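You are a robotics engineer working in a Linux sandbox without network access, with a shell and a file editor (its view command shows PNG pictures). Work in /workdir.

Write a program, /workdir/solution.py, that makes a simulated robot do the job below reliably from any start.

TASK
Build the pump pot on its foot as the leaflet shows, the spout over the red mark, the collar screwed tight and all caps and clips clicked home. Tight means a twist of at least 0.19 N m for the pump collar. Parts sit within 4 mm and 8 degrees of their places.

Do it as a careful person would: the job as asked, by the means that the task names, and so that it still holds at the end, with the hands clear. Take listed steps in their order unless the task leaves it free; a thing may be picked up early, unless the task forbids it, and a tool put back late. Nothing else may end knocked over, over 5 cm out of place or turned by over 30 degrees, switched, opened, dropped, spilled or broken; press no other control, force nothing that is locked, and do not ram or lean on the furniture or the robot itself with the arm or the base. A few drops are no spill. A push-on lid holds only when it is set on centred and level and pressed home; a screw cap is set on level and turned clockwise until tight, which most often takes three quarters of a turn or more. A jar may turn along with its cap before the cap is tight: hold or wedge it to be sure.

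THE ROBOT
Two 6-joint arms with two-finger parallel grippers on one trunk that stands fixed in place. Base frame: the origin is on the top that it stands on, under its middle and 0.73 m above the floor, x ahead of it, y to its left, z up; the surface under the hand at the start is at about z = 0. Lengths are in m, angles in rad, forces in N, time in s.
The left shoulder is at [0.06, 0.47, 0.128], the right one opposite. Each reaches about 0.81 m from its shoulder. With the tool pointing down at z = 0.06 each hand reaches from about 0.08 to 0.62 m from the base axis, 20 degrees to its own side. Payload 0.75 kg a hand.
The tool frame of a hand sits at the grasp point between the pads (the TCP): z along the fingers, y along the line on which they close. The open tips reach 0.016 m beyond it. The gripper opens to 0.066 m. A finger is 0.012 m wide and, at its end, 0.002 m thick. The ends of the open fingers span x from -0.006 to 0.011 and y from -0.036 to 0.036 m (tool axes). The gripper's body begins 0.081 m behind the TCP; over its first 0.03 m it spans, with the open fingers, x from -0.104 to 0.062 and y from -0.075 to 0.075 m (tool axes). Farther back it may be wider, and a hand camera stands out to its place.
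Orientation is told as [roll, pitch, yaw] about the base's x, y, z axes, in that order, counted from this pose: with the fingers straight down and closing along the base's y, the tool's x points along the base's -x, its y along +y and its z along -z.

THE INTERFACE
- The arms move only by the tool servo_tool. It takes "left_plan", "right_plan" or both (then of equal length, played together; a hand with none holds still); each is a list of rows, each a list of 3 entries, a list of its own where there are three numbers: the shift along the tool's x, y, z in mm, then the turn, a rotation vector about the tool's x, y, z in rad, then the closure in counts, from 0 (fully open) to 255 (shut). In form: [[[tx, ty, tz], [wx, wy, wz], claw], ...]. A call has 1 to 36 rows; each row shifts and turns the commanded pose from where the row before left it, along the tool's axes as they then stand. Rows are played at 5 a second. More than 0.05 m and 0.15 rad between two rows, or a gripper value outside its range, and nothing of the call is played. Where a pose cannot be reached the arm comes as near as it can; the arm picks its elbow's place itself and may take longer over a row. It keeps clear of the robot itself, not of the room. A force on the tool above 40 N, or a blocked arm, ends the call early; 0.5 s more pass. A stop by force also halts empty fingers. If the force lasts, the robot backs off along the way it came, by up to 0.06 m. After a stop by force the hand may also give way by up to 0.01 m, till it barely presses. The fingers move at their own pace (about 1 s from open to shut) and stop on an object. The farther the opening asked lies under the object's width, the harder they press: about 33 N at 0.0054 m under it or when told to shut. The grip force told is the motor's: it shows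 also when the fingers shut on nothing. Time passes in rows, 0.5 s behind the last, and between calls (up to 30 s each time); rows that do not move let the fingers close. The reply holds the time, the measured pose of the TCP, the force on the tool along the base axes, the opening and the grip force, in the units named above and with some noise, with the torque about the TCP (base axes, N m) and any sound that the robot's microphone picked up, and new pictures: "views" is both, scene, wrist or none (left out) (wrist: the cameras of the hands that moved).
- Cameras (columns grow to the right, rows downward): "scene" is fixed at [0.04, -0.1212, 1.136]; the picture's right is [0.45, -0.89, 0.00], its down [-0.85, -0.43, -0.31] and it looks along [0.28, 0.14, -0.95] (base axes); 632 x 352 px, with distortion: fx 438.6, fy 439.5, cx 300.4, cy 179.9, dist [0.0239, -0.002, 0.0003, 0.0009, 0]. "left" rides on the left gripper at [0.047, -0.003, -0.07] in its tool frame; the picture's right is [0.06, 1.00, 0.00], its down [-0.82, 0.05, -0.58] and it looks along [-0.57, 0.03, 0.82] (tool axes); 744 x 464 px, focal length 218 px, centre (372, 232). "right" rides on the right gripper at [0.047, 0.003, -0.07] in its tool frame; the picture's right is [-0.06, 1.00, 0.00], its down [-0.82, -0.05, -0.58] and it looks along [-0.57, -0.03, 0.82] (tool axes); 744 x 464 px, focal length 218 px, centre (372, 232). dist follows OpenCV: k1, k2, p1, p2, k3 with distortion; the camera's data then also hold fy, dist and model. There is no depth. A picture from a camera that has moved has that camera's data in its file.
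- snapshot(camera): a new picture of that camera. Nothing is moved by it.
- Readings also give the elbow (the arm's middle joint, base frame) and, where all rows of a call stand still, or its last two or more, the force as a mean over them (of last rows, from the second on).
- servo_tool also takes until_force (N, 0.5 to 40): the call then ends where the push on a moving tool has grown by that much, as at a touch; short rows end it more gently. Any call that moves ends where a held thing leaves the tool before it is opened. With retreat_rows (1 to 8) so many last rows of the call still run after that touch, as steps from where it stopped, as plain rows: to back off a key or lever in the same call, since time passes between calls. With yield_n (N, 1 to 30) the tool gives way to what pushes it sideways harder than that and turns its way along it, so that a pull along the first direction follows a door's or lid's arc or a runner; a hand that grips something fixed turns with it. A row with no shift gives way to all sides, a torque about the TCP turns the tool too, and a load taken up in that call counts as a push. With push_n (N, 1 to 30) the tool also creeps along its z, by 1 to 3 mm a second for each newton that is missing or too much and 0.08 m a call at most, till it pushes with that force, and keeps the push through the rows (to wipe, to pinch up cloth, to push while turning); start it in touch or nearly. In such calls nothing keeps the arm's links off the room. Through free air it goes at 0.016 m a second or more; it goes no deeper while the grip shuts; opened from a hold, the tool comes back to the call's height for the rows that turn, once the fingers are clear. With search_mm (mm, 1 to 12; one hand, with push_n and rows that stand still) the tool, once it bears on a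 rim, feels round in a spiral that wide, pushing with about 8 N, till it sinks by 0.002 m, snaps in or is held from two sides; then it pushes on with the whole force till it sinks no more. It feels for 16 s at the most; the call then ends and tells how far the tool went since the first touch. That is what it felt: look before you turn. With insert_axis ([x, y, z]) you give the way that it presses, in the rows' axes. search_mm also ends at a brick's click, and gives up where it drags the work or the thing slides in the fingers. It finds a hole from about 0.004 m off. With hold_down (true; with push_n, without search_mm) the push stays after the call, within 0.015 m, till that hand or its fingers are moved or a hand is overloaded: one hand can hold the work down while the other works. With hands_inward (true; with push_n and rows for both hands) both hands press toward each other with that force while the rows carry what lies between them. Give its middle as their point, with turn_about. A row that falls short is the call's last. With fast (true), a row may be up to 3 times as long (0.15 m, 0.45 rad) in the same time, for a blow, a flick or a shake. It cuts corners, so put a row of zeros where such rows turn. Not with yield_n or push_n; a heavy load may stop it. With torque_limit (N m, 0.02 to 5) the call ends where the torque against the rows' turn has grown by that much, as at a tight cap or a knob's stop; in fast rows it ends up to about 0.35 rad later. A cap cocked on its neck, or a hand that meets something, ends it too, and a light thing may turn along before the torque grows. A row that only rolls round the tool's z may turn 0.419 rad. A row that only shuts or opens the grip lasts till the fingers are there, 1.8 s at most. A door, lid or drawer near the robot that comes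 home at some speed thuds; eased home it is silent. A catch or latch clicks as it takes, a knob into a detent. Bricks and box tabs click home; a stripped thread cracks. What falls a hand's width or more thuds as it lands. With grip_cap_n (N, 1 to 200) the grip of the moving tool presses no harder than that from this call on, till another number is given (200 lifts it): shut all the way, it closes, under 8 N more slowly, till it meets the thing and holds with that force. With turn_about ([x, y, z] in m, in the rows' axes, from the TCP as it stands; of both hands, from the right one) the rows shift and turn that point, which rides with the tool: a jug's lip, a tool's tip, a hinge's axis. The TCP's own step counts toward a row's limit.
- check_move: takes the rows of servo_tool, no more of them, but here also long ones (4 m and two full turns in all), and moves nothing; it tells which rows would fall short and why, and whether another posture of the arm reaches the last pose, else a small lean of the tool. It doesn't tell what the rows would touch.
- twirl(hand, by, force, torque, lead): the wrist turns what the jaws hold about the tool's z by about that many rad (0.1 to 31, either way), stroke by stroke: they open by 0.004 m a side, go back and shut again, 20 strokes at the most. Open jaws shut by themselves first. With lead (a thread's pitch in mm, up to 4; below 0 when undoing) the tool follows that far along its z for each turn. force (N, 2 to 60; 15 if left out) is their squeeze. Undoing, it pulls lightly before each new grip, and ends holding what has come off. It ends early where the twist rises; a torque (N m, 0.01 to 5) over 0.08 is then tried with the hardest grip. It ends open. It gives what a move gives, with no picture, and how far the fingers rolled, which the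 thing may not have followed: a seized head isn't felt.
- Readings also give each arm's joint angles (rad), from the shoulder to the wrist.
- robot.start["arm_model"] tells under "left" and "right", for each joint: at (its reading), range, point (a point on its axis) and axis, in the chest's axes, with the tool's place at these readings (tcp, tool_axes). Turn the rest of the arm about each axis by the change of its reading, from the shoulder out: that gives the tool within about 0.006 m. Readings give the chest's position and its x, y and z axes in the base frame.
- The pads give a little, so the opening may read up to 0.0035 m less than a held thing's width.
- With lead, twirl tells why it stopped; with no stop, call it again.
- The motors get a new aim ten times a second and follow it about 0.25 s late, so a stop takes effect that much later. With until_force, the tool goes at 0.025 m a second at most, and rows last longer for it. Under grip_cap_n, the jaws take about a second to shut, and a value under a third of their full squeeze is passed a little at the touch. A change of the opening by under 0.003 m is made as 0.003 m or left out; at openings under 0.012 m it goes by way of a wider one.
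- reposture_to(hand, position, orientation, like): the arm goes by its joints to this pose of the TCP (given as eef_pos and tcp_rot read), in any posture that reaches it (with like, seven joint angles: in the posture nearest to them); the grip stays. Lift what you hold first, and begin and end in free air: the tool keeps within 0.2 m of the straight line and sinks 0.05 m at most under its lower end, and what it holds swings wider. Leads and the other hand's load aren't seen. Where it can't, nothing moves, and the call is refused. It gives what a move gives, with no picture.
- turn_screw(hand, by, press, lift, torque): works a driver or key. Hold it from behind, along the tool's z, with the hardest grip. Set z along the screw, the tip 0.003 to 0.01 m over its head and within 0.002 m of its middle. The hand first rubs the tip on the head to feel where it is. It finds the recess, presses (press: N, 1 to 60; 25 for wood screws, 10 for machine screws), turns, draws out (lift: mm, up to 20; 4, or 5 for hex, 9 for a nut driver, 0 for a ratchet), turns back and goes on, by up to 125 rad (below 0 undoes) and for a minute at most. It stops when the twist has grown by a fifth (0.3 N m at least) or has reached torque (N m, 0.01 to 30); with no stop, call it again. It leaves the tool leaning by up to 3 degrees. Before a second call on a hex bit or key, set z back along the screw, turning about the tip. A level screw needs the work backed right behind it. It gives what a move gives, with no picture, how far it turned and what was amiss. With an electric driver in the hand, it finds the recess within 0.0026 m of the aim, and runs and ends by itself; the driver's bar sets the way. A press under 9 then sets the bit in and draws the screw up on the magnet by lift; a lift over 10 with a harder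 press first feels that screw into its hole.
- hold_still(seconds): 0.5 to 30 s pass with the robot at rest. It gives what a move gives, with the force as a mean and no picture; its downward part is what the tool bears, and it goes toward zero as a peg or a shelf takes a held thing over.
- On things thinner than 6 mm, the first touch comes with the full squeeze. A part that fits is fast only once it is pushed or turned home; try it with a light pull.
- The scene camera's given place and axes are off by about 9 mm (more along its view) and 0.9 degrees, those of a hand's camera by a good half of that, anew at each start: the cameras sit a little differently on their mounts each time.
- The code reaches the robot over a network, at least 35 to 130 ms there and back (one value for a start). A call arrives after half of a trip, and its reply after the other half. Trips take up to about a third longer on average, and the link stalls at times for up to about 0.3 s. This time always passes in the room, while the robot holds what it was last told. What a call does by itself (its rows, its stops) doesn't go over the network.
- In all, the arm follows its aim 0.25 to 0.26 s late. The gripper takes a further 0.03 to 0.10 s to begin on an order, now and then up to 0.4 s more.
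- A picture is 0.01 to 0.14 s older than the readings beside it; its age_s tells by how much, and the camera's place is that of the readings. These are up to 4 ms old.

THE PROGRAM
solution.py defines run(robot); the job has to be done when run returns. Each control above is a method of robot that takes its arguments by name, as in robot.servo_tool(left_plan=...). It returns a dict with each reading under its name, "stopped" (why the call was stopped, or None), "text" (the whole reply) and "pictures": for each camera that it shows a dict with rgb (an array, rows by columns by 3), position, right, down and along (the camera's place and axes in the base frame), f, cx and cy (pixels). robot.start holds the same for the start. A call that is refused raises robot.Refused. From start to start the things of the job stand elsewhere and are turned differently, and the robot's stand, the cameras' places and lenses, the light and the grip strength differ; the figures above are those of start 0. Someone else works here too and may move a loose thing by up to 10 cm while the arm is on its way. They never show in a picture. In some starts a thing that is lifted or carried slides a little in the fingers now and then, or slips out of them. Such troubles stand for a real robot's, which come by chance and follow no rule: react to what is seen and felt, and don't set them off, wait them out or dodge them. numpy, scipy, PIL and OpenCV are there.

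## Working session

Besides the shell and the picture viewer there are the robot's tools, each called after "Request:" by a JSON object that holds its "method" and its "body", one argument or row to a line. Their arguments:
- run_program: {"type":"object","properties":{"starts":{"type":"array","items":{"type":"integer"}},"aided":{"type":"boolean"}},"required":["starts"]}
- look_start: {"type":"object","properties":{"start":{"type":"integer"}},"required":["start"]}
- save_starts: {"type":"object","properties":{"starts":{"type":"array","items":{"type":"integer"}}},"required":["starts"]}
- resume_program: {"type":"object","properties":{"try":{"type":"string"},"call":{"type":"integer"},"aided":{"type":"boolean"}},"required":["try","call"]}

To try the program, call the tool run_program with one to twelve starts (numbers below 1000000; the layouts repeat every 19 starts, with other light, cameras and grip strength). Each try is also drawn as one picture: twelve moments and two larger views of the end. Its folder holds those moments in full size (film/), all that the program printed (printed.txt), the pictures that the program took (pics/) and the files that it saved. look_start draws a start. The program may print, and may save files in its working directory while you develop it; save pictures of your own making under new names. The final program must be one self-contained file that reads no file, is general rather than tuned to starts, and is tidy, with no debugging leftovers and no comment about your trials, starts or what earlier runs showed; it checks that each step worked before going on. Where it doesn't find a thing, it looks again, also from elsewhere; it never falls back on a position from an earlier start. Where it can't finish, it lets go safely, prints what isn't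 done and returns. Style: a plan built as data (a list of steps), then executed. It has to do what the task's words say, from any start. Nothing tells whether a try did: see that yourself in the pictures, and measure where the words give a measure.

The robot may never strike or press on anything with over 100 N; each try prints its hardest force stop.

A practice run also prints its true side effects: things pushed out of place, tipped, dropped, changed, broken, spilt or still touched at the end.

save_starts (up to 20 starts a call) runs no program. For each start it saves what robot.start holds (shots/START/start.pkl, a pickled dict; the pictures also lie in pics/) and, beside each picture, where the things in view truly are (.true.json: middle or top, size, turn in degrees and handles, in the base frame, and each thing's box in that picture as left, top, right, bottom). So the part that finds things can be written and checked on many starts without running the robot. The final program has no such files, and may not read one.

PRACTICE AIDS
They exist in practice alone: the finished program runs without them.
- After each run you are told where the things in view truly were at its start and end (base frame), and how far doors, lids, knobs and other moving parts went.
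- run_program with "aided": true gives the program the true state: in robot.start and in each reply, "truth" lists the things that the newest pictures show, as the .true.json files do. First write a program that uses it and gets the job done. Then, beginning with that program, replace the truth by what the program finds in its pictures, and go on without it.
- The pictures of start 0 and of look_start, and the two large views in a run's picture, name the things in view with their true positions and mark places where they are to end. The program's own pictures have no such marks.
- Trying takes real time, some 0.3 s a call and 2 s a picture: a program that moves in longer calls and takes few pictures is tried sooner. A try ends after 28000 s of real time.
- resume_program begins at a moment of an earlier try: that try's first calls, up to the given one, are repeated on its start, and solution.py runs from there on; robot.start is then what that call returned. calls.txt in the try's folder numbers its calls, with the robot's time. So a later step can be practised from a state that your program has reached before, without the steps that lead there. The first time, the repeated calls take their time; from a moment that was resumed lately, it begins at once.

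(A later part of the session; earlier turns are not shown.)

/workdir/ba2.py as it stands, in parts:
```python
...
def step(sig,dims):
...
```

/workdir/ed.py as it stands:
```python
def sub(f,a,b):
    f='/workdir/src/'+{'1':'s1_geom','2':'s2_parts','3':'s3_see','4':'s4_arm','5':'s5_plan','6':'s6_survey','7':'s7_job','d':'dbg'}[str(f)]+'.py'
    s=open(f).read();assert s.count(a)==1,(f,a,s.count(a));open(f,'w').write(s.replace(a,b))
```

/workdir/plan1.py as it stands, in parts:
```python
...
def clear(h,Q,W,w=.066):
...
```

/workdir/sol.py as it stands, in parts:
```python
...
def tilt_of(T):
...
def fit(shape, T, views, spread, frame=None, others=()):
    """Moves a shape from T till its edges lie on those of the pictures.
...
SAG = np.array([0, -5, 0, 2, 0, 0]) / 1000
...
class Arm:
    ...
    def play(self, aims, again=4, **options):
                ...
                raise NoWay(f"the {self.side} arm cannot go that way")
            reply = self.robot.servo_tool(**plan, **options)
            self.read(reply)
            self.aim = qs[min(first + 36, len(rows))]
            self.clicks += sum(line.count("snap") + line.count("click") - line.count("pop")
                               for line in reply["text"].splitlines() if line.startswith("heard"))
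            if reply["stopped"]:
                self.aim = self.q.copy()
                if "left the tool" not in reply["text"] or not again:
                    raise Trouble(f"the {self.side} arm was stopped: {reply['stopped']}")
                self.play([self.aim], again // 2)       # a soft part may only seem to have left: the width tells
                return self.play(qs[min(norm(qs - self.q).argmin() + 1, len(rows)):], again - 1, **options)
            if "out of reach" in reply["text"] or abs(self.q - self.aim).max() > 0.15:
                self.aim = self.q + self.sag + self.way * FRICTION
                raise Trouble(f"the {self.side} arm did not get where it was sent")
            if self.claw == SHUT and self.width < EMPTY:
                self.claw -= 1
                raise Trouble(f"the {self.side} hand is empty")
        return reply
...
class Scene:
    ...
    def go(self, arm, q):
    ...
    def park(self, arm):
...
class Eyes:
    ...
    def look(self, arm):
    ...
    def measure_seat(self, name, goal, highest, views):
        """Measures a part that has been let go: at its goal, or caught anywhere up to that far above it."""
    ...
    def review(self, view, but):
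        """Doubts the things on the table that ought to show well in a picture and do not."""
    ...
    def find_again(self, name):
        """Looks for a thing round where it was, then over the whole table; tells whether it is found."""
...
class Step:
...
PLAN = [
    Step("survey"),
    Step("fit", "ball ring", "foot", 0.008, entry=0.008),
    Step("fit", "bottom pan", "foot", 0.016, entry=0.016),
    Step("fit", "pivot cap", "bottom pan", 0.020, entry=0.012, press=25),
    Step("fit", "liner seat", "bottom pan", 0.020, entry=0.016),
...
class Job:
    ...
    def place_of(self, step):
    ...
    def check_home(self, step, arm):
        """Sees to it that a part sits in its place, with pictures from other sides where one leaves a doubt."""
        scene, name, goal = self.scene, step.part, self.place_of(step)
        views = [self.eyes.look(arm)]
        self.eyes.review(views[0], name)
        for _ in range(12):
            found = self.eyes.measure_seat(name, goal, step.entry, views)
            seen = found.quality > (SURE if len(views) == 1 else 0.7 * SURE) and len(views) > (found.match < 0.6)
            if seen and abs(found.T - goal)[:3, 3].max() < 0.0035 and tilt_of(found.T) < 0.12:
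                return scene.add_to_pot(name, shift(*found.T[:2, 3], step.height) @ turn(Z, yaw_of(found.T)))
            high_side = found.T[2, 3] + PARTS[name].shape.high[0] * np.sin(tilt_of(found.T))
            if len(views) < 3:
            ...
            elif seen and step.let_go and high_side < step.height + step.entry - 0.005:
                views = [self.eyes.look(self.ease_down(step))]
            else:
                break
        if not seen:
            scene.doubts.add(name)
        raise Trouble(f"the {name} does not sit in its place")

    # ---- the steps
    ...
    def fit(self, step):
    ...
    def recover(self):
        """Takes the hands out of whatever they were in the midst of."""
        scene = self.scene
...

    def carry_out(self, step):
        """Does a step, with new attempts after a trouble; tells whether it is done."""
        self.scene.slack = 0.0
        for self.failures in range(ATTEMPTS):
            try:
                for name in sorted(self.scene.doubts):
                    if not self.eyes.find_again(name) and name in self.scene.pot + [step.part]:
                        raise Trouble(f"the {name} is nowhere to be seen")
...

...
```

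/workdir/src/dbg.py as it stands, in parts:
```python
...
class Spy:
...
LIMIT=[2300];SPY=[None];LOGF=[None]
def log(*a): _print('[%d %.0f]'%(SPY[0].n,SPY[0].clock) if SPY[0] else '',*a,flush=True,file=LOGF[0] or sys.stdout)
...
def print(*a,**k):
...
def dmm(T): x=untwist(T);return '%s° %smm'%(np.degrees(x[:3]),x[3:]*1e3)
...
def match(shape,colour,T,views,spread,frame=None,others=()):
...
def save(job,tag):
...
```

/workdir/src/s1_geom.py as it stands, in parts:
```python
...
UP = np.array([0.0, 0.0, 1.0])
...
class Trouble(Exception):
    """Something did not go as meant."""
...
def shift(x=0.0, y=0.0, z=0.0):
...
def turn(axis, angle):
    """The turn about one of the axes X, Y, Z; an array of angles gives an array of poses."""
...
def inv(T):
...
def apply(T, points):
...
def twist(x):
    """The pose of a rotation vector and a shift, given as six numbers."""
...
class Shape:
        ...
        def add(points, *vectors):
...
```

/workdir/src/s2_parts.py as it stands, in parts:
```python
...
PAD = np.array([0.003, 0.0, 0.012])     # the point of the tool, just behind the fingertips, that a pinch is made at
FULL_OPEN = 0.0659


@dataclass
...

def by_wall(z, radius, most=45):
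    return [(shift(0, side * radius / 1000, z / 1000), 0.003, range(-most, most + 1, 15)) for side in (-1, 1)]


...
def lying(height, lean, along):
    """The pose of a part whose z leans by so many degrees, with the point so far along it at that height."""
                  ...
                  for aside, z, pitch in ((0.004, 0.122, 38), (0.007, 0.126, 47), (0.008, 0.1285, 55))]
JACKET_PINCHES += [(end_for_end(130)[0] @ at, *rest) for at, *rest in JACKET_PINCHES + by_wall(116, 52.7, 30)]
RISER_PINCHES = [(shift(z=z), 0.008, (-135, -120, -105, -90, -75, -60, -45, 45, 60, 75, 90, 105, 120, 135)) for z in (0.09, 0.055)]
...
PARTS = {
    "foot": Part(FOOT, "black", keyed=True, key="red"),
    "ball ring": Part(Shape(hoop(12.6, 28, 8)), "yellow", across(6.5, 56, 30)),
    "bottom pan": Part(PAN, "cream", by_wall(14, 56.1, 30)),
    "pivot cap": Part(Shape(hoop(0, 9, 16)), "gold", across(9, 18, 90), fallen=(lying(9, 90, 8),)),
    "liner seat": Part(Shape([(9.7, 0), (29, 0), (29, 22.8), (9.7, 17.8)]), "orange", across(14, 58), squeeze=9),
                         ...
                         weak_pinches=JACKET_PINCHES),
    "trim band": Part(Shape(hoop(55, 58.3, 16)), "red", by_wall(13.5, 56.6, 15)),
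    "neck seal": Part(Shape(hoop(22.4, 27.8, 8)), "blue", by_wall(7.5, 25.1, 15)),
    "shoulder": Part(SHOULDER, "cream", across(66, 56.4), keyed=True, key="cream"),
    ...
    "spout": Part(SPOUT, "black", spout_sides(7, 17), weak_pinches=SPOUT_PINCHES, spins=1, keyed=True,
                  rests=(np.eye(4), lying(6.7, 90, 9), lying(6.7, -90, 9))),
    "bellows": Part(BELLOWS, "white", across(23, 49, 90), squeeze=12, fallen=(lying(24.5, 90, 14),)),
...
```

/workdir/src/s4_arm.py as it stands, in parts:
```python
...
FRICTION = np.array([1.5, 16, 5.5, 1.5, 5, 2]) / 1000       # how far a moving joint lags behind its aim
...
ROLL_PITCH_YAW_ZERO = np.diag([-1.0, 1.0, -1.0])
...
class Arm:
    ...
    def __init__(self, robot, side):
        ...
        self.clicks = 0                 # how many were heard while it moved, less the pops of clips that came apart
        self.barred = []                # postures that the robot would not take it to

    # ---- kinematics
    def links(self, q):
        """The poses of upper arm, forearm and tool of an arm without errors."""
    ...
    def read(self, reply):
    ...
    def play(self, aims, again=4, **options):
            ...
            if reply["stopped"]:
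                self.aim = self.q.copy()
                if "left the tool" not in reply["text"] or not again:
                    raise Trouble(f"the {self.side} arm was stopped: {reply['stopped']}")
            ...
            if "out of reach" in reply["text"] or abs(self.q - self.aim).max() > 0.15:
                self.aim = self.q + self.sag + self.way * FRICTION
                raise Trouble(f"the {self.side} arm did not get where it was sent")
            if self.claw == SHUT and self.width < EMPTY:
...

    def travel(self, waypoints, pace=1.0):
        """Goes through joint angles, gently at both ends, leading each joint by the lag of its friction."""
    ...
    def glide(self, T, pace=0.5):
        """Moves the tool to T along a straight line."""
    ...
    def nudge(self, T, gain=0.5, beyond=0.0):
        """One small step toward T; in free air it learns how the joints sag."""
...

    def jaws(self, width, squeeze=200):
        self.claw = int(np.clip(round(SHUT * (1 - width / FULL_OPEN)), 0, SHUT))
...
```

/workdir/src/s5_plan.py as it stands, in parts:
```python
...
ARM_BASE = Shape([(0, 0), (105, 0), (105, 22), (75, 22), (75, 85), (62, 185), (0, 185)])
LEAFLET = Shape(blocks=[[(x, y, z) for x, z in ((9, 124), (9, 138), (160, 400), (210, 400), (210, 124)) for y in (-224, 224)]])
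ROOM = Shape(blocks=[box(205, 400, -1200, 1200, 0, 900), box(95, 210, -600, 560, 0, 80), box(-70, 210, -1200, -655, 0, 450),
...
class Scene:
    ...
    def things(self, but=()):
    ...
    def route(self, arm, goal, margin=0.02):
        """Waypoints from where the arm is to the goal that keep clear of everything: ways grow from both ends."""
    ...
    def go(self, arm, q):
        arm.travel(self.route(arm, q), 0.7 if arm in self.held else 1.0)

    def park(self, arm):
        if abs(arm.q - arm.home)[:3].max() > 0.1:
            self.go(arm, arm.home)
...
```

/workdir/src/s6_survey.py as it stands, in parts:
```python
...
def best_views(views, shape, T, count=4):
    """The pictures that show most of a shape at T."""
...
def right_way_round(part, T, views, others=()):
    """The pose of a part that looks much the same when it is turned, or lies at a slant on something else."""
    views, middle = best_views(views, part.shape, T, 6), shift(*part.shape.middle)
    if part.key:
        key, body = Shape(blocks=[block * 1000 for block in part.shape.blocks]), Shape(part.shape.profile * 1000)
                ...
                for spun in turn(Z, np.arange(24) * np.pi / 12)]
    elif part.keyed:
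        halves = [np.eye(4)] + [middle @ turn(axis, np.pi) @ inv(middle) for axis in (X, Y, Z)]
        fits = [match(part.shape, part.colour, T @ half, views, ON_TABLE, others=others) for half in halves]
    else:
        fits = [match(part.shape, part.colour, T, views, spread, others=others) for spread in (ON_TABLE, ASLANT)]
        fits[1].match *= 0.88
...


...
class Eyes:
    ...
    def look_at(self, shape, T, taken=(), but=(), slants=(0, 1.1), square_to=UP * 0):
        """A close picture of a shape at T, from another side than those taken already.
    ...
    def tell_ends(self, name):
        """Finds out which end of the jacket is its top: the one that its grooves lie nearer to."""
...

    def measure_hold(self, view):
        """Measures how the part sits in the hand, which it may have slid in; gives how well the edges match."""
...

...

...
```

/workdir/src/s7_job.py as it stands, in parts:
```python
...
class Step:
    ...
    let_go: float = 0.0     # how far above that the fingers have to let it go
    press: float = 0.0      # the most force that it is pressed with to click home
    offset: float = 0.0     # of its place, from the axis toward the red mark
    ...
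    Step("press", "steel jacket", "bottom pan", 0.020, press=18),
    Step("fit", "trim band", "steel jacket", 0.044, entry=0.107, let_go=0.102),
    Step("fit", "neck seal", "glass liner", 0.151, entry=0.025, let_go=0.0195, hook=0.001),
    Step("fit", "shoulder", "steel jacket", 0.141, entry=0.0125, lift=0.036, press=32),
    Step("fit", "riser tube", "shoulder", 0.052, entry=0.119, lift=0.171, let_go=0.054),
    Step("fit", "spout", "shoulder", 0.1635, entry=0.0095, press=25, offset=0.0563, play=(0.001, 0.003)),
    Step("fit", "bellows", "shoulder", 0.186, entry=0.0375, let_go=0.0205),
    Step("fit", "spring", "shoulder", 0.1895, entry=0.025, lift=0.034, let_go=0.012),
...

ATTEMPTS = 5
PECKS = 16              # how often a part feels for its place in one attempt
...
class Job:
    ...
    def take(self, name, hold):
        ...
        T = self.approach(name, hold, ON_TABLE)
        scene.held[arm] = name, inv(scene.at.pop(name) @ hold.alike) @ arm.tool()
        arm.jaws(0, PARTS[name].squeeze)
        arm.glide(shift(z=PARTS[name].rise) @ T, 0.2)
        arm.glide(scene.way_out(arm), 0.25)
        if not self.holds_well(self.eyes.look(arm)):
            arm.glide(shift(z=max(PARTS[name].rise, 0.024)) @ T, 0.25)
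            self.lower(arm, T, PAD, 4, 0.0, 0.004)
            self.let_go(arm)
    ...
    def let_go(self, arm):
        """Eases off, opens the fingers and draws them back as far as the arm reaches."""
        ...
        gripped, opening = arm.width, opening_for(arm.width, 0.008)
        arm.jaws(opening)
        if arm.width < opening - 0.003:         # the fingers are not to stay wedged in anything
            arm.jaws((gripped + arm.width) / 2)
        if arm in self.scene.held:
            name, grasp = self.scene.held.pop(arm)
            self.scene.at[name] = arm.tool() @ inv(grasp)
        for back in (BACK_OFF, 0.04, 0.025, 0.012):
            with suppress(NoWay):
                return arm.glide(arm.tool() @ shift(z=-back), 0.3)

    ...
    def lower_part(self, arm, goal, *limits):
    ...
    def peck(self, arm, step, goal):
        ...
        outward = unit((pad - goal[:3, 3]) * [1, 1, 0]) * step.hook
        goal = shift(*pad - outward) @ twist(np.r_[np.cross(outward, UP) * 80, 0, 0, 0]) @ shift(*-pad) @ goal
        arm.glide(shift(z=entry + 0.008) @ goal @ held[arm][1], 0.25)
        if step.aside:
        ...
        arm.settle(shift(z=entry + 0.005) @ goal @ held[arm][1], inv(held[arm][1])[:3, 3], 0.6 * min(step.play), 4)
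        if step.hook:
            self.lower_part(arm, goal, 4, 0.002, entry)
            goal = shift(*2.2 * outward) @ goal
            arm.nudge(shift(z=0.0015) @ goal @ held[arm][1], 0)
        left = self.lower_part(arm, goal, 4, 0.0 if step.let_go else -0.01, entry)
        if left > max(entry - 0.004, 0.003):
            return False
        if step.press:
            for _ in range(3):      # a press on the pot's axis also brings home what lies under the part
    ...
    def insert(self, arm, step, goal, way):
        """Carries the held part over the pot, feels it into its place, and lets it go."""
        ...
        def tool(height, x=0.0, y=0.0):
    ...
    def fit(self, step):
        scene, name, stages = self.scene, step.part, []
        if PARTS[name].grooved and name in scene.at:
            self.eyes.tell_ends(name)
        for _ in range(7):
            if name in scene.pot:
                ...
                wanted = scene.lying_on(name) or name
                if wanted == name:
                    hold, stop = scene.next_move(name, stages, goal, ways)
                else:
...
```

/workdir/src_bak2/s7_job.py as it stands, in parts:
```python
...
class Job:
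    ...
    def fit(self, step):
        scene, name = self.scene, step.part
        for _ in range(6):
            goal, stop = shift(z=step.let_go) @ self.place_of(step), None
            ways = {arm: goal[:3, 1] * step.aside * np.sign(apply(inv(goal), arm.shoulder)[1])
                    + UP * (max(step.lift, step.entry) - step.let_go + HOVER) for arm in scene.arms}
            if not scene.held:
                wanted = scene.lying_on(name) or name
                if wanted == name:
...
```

```bash
cd /workdir && grep -h repost runs/027_start{0,1,2}/printed.txt runs/027_start{0,1,2}/log.txt 2>/dev/null | head -4; python - <<'E'
from ed import sub
# ---- parts
sub(2,'''def by_wall(z, radius, most=45):
    return [(shift(0, side * radius / 1000, z / 1000), 0.003, range(-most, most + 1, 15)) for side in (-1, 1)]''',
'''def by_wall(z, radius, pitches=(-30, -15, 0, 15, 30)):
    return [(shift(0, side * radius / 1000, z / 1000), 0.004, pitches) for side in (-1, 1)]''')
import re
s=open('src/s2_parts.py').read()
s=s.replace('by_wall(116, 52.7, 30)','by_wall(116, 52.7)').replace('by_wall(14, 56.1, 30)','by_wall(14, 56.1)')
s=s.replace('by_wall(13.5, 56.6, 15)','by_wall(14.5, 56.6, (-15, 0, 15))').replace('by_wall(7.5, 25.1, 15)','by_wall(9, 25.1, (-15, -7, 0, 7, 15))')
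s=s.replace('z / 1000), 0.004, pitches)','z / 1000), 0.003, pitches)')
s=s.replace('''rests=(np.eye(4), lying(6.7, 90, 9), lying(6.7, -90, 9))),''','''rests=(np.eye(4), lying(6.7, 90, 9), lying(6.7, -90, 9)), fallen=(lying(9.25, 180, 9.25),)),''')
s=s.replace('''FULL_OPEN = 0.0659
''','''FULL_OPEN = 0.0659
FINGER_ENDS = np.array([(-2.1, 0, 16), (8.3, 0, 16), (-5.7, 0, 4), (10.7, 0, 4)]) / 1000       # their corners
''')
open('src/s2_parts.py','w').write(s)
# ---- arm
sub(4,'''    def jaws(self, width''','''    def regain(self):
        """After a stop, it is not known just where the motors aim: this sets their aim anew."""
        T = self.links(self.q + self.sag)[2]
        angles = Rotation.from_matrix(T[:3, :3] @ ROLL_PITCH_YAW_ZERO).as_euler("xyz")
        with suppress(self.robot.Refused):
            reply = self.robot.reposture_to(hand=self.side, position=T[:3, 3].tolist(), orientation=angles.tolist(),
                                            like=np.insert(self.q, 2, 0).tolist())
            self.aim, self.adrift = self.q + self.sag, False
            self.read(reply)

    def jaws(self, width''')
sub(4,'''                self.aim = self.q.copy()
                if "left''','''                self.aim, self.adrift = self.q.copy(), True
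                if "left''')
sub(4,'''                self.aim = self.q + self.sag + self.way * FRICTION
                raise''','''                self.aim, self.adrift = self.q + self.sag + self.way * FRICTION, True
                raise''')
sub(4,'''        self.barred = []                # postures that the robot would not take it to
''','''        self.barred = []                # postures that it could not be taken to
        self.adrift = False             # whether it has been stopped since its aim was last known exactly
''')
# ---- plan
sub(5,'''((9, 124), (9, 138), (160, 400), (210, 400), (210, 124)) for y in (-224, 224)]])''','''((-7, 117), (-7, 140), (150, 400), (210, 400), (210, 117)) for y in (-231, 231)]])''')
sub(5,'''        arm.travel(self.route(arm, q), 0.7 if arm in self.held else 1.0)
''','''        arm.travel(self.route(arm, q), 0.7 if arm in self.held else 1.0)
        if arm.adrift:
            arm.regain()
''')
# ---- eyes
sub(6,'''    elif part.keyed:
        halves = [np.eye(4)] + [middle @ turn(axis, np.pi) @ inv(middle) for axis in (X, Y, Z)]
        fits = [match(part.shape, part.colour, T @ half, views, ON_TABLE, others=others) for half in halves]
''','''    elif part.keyed:
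        at = shift(*apply(T, part.shape.middle)[:2]) @ turn(Z, np.arctan2(-T[0, 1], T[1, 1]))
        fits = [match(part.shape, part.colour, at @ turn(Z, half) @ shift(*-apply(rest, part.shape.middle)[:2]) @ rest,
                      views, ON_TABLE, others=others) for rest in part.rests + part.fallen for half in (0, np.pi)]
''')
sub(6,'''    views, middle = best_views(views, part.shape, T, 6), shift(*part.shape.middle)
''','''    views = best_views(views, part.shape, T, 6)
''')
sub(6,'''    def measure_hold(self, view):''','''    def tell_sides(self, name):
        """Finds out which side of the spout is up, by close pictures from low down."""
        scene, views = self.scene, []
        for _ in range(2):
            views.append(self.look_at(PARTS[name].shape, scene.at[name], views, [name], (0.5, 1.3)))
        scene.at[name] = right_way_round(PARTS[name], scene.at[name], views, scene.things([name]))

    def measure_hold(self, view):''')
# ---- job
sub(7,'''    press: float = 0.0      # the most''','''    rim: float = 0.0        # the height of a rim that the fingertips would wedge in
    press: float = 0.0      # the most''')
sub(7,'entry=0.107, let_go=0.102)','entry=0.107, let_go=0.102, rim=0.151)')
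sub(7,'entry=0.025, let_go=0.0195, hook=0.001)','entry=0.0225, let_go=0.0195, rim=0.172, hook=0.001)')
sub(7,'lift=0.171, let_go=0.054)','lift=0.171, let_go=0.054, rim=0.2235)')
sub(7,'entry=0.0375, let_go=0.0205)','entry=0.0375, let_go=0.0205, rim=0.2235)')
sub(7,'ATTEMPTS = 5','ATTEMPTS = 6')
sub(7,'''        scene.held[arm] = name, inv(scene.at.pop(name) @ hold.alike) @ arm.tool()
        arm.jaws(0, PARTS[name].squeeze)
''','''        scene.held[arm] = name, inv(scene.at.pop(name) @ hold.alike) @ arm.tool()
        arm.jaws(0, PARTS[name].squeeze)
        if abs(arm.width - hold.width) > 0.0045:
            self.let_go(arm)
            scene.doubts.add(name)
            raise Trouble(f"the fingers do not close on the {name} as they should")
''')
sub(7,'''        arm.jaws(opening)
        if arm.width < opening - 0.003:         # the fingers are not to stay wedged in anything
            arm.jaws((gripped + arm.width) / 2)
''','''        arm.jaws(opening)
        for _ in range(3):
            if arm.width < opening - 0.003 and arm in self.scene.held:      # the fingers are hemmed in: out with them
                arm.jaws(gripped - 0.003)
                arm.glide(shift(z=0.004) @ arm.tool(), 0.2)
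                arm.jaws(opening)
        if arm.width < opening - 0.003:
            arm.jaws((gripped + arm.width) / 2)
''')
sub(7,'''        goal = shift(*pad - outward) @ twist(np.r_[np.cross(outward, UP) * 80, 0, 0, 0]) @ shift(*-pad) @ goal
''','''        goal = shift(*pad - outward) @ twist(np.r_[np.cross(outward, UP) * 60, 0, 0, 0]) @ shift(*-pad) @ goal
''')
sub(7,'''        if step.hook:
            self.lower_part(arm, goal, 4, 0.002, entry)
            goal = shift(*2.2 * outward) @ goal
            arm.nudge(shift(z=0.0015) @ goal @ held[arm][1], 0)
        left = self.lower_part(arm, goal, 4, 0.0 if step.let_go else -0.01, entry)
        if left > max(entry - 0.004, 0.003):
            return False
''','''        lowest = 0.0 if step.let_go else -0.01
        if step.rim:
            lowest = step.rim + 0.003 - apply(goal @ held[arm][1], FINGER_ENDS)[:, 2].min()
        if step.hook:
            self.lower_part(arm, goal, 4, lowest + 0.002, entry)
            goal = shift(*2 * outward) @ goal
            arm.nudge(shift(z=lowest + 0.0015) @ goal @ held[arm][1], 0)
        left = self.lower_part(arm, goal, 4, lowest, entry)
        if left > (0.55 * entry if step.press else max(entry - 0.004, lowest + 0.001)):
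            return False
        if step.rim and left < lowest - 0.001:
            arm.nudge(shift(z=lowest) @ goal @ held[arm][1], 0)
''')
sub(7,'''        if PARTS[name].grooved and name in scene.at:
            self.eyes.tell_ends(name)
''','''        if PARTS[name].grooved and name in scene.at:
            self.eyes.tell_ends(name)
''')
sub(7,'''                if wanted == name:
                    hold, stop''','''                if PARTS[wanted].keyed and not PARTS[wanted].key:
                    self.eyes.tell_sides(wanted)
                if wanted == name:
                    hold, stop''')
E
grep -n "def approach" -A22 src/s7_job.py | head -5
```

```text
[65 92] repost [97.3 -0.2  6.1 -0.2 -1.3  1.3]
[65 93] repost [94.7 -4.2  9.2 -1.4 -5.3 -3.2]
94:    def approach(self, name, hold, spread):
95-        """Brings the open fingers round a part, by two close looks at it; gives the tool's pose there."""
96-        arm, scene = hold.arm, self.scene
97-        arm.jaws(opening_for(hold.width, hold.room))
98-        scene.go(arm, arm.reach(scene.at[name] @ hold.alike @ hold.grasp @ shift(z=-BACK_OFF)))
```

```bash
cd /workdir && python - <<'E'
from ed import sub
sub(4,'''        T = self.links(self.q + self.sag)[2]
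''','''        T = self.links(self.q + SAG)[2]
''')
sub(4,'''            self.aim, self.adrift = self.q + self.sag, False
''','''            self.aim, self.sag, self.adrift = self.q + SAG, SAG.copy(), False
''')
sub(4,'''                if "left the tool" not in reply["text"] or not again:
''','''                if "left the tool" not in reply["text"] or not again:
                    self.barred.append(self.q)
''')
sub(4,'''                self.aim, self.adrift = self.q + self.sag + self.way * FRICTION, True
''','''                self.aim, self.adrift = self.q + self.sag + self.way * FRICTION, True
                self.barred.append(self.q)
''')
sub(7,'''            scene.doubts.add(name)
            raise Trouble(f"the fingers do not get round''','''            scene.doubts.add(name)
            arm.barred.append(arm.q)
            raise Trouble(f"the fingers do not get round''')
sub(7,'''            arm.nudge(shift(z=lowest) @ goal @ held[arm][1], 0)''','''            arm.nudge(shift(z=lowest + 0.001) @ goal @ held[arm][1], 0)''')
sub(7,'''        scene, name, goal = self.scene, step.part, self.place_of(step)
        views = [self.eyes.look(arm)]
        self.eyes.review(views[0], name)
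        for _ in range(12):
            found = self.eyes.measure_seat(name, goal, step.entry, views)
''','''        scene, name = self.scene, step.part
        views = [self.eyes.look(arm)]
        self.eyes.review(views[0], name)
        for count in range(18):
            goal = self.place_of(step)
            found = self.eyes.measure_seat(name, goal, step.entry, views)
''')
sub(7,'''                views = [self.eyes.look(self.ease_down(step))]
            else:
''','''                views = [self.eyes.look(self.ease_down(step))]
            elif not seen and count < 3:        # the pot may have been moved
                scene.doubts.add("foot")
                self.eyes.find_again("foot")
                views = [self.eyes.look_at(PARTS[name].shape, self.place_of(step), [], [name])]
            else:
''')
sub(7,'''                else:
                    self.let_go(arm)

    def carry_out''','''                else:
                    self.let_go(arm)
        for arm in scene.arms:
            with suppress(Trouble):
                if arm not in scene.held:
                    scene.park(arm)

    def carry_out''')
sub(7,'''        """Takes the hands out of whatever they were in the midst of."""''','''        """Takes the hands out of whatever they were in the midst of, and the empty ones out of the way."""''')
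sub(7,'''        self.scene.slack = 0.0
        for self.failures''','''        self.scene.slack = 0.0
        for arm in self.scene.arms:
            arm.barred.clear()
        for self.failures''')
sub(7,'''                for name in sorted(self.scene.doubts):
''','''                for name in sorted(self.scene.doubts, key=lambda name: (name != "foot", name)):
''')
E
cat > m_seal.py <<'E'


def run(robot):
    n=int(os.getcwd().split('start')[-1]);hook=(0.001,0)[n%2];LIMIT[0]=400
    SPY[0]=Spy(robot);job=Job(SPY[0]);sc=job.scene
    job.carry_out(PLAN[0]);save(job,0)
    sc.pot=['glass liner']
    step=Step('fit','neck seal','glass liner',0.113,entry=0.0225,let_go=0.0195,rim=0.134,hook=hook);PLAN.insert(1,step)
    log('=====',1,'fit neck seal','hook',hook)
    for k in range(2):
        try:
            job.fit(step);print('TRIAL ok',hook,SPY[0].truth['neck seal']['centre'],SPY[0].truth['neck seal']['tilt']);break
        except Trouble as e:
            print('TRIAL trouble',hook,e,SPY[0].truth['neck seal']['centre'],SPY[0].truth['neck seal']['tilt']);job.recover()
            if sc.doubts&{'neck seal','foot','glass liner'} or 'would' in str(e): break
    log('=====',2,'spout')
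    for a in sc.arms: sc.park(a)
    b=sc.at['spout'];job.eyes.tell_sides('spout');print('SPOUT',dmm(inv(b)@sc.at['spout']),'tilt %.0f'%np.degrees(tilt_of(sc.at['spout'])),SPY[0].truth['spout']['tilt'])
    a=sc.arms[n%2];a.aim=a.aim+[.03,.03,-.03,.03,.03,0];a.adrift=True;sc.go(a,a.home+[.3,0,0,0,0,0]);log('regain',a.adrift,(a.q-a.aim)*1e3);sc.go(a,a.home);log('home',(a.q-a.home)*1e3)
def ease_down(s,step): raise Trouble('would ease')
Job.ease_down=ease_down
E
./mk m_seal.py && python -c "import solution" && cat src/s[0-9]*.py src/dbg.py > sol.py && cat > t36.py <<'E'
from sv import *
import sys
for n in (14,0,5,7):
    views,arms=None,None
E
cat sv.py; cat t.py | head -30
```

```text
from sol import *
import glob
class R0:
    def __init__(s,n): s.start=pickle.load(open('shots/%d/start.pkl'%n,'rb'))
def load(n,skip=2):
    S=pickle.load(open(glob.glob('runs/02[78]_start%d/survey.pkl'%n)[0],'rb'));job=Job(R0(n));V=[]
    for d in S['V'][skip:]:
        arm=job.scene.arms[d['side']=='right'];o=job.scene.other(arm);arm.q=d['q'];arm.width=d['width'];o.q=o.home if arm.side=='right' or True else o.q
        balls=[np.column_stack(one.balls(one.q, hand_balls(one.width))) for one in (arm, o)]
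        V.append(View(dict(rgb=d['rgb'],f=d['f'],cx=d['centre'][0]+.5,cy=d['centre'][1]+.5),arm,np.vstack([balls[0][:4],balls[1]])))
    for a in job.scene.arms: a.q=a.home.copy();a.aim=a.q.copy()
    return job,V,S['truth']
def sheet(ims,c,f='v/a.png'):
    ims=list(ims)
    while len(ims)%c: ims.append(np.zeros_like(ims[0]))
    cv2.imwrite(f,np.vstack([np.hstack(ims[i:i+c]) for i in range(0,len(ims),c)]))
def loadscene(n,views=False):
    job,V,tr=load(n);at,er,tb=pickle.load(open('v/scene%d.pkl'%n,'rb'));sc=job.scene;sc.at=at;sc.room=[(ROOM,at['shelf']),(LEAFLET,at['shelf'])]
    for a,e,t in zip(sc.arms,er,tb): a.errors=e;a.table=t
    if views:
        for v in V: v.orient()
    return job,V,tr
from sv import *
import sol
_find=Eyes.find;Q={}
def find(s,name,*a,**k):
    r=_find(s,name,*a,**k);Q[name]=r;return r
Eyes.find=find
_cal=sol.calibrate
def cal(arms,S,blur):
    r=_cal(arms,S,blur);res=[]
    for v,name,p,px in S:
        if name:
            T=v.arm.tool(v.q)@v.arm.lens();l=apply(inv(T),np.r_[r[name],p[2]]);res.append(norm(l[:2]/l[2]-(px-v.centre)/v.f)*l[2])
    print('  cal',blur,len(res),np.percentile(res,[50,90,100])*1e3);return r
sol.calibrate=cal
for n in map(int,sys.argv[1:]):
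    job,V,tr=load(n);sc=job.scene;print('==',n);t0=time.time();job.eyes.survey(V);ims=[]
    N=[k for k in ROUND if k in tr and k in sc.at and k!='foot'];A=np.array([sc.at[k][:2,3] for k in N]);B=np.array([tr[k]['centre'][:2] for k in N])
    za,zb=(A-A.mean(0))@[1,1j],(B-B.mean(0))@[1,1j];rot=(za.conj()@zb)/(za.conj()@za);print('  frame',(A.mean(0)-B.mean(0))*1e3,'rot %.2f scale %.4f'%(np.degrees(np.angle(rot)),abs(rot)),'%.0fs'%(time.time()-t0),sc.doubts);rot/=abs(rot)
    for name,f in Q.items():
        sh=PARTS[name].shape;T=sc.at.get(name,f.T);mid=apply(T,sh.middle)
        e=abs((mid[:2]-A.mean(0))@[1,1j]*rot-(np.array(tr[name]['centre'][:2])-B.mean(0))@[1,1j])*1e3 if name in tr else -1
        dy=np.degrees(wrap(yaw_of(T)+np.angle(rot)-np.radians(tr[name]['yaw']))) if name in tr and PARTS[name].key else 0
        print('%2d %-14s'%(n,name),'%s e%5.1f'%('BAD' if e>3 or abs(dy)>3 or f.quality<(.25 if name=='shelf' else .42) else '   ',e),'m%.2f c%.2f n%d'%(f.match,f.colour,f.count),mid*1e3,'tilt %.0f dy %.1f'%(np.degrees(tilt_of(T)),dy))
        ims.append(overlay((best_views(V,sh,T)+V)[0],sh,[T],n=148))
    sheet(ims,10,'v/d%d.png'%n);pickle.dump((sc.at,[a.errors for a in sc.arms],[a.table for a in sc.arms]),open('v/scene%d.pkl'%n,'wb'))
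```

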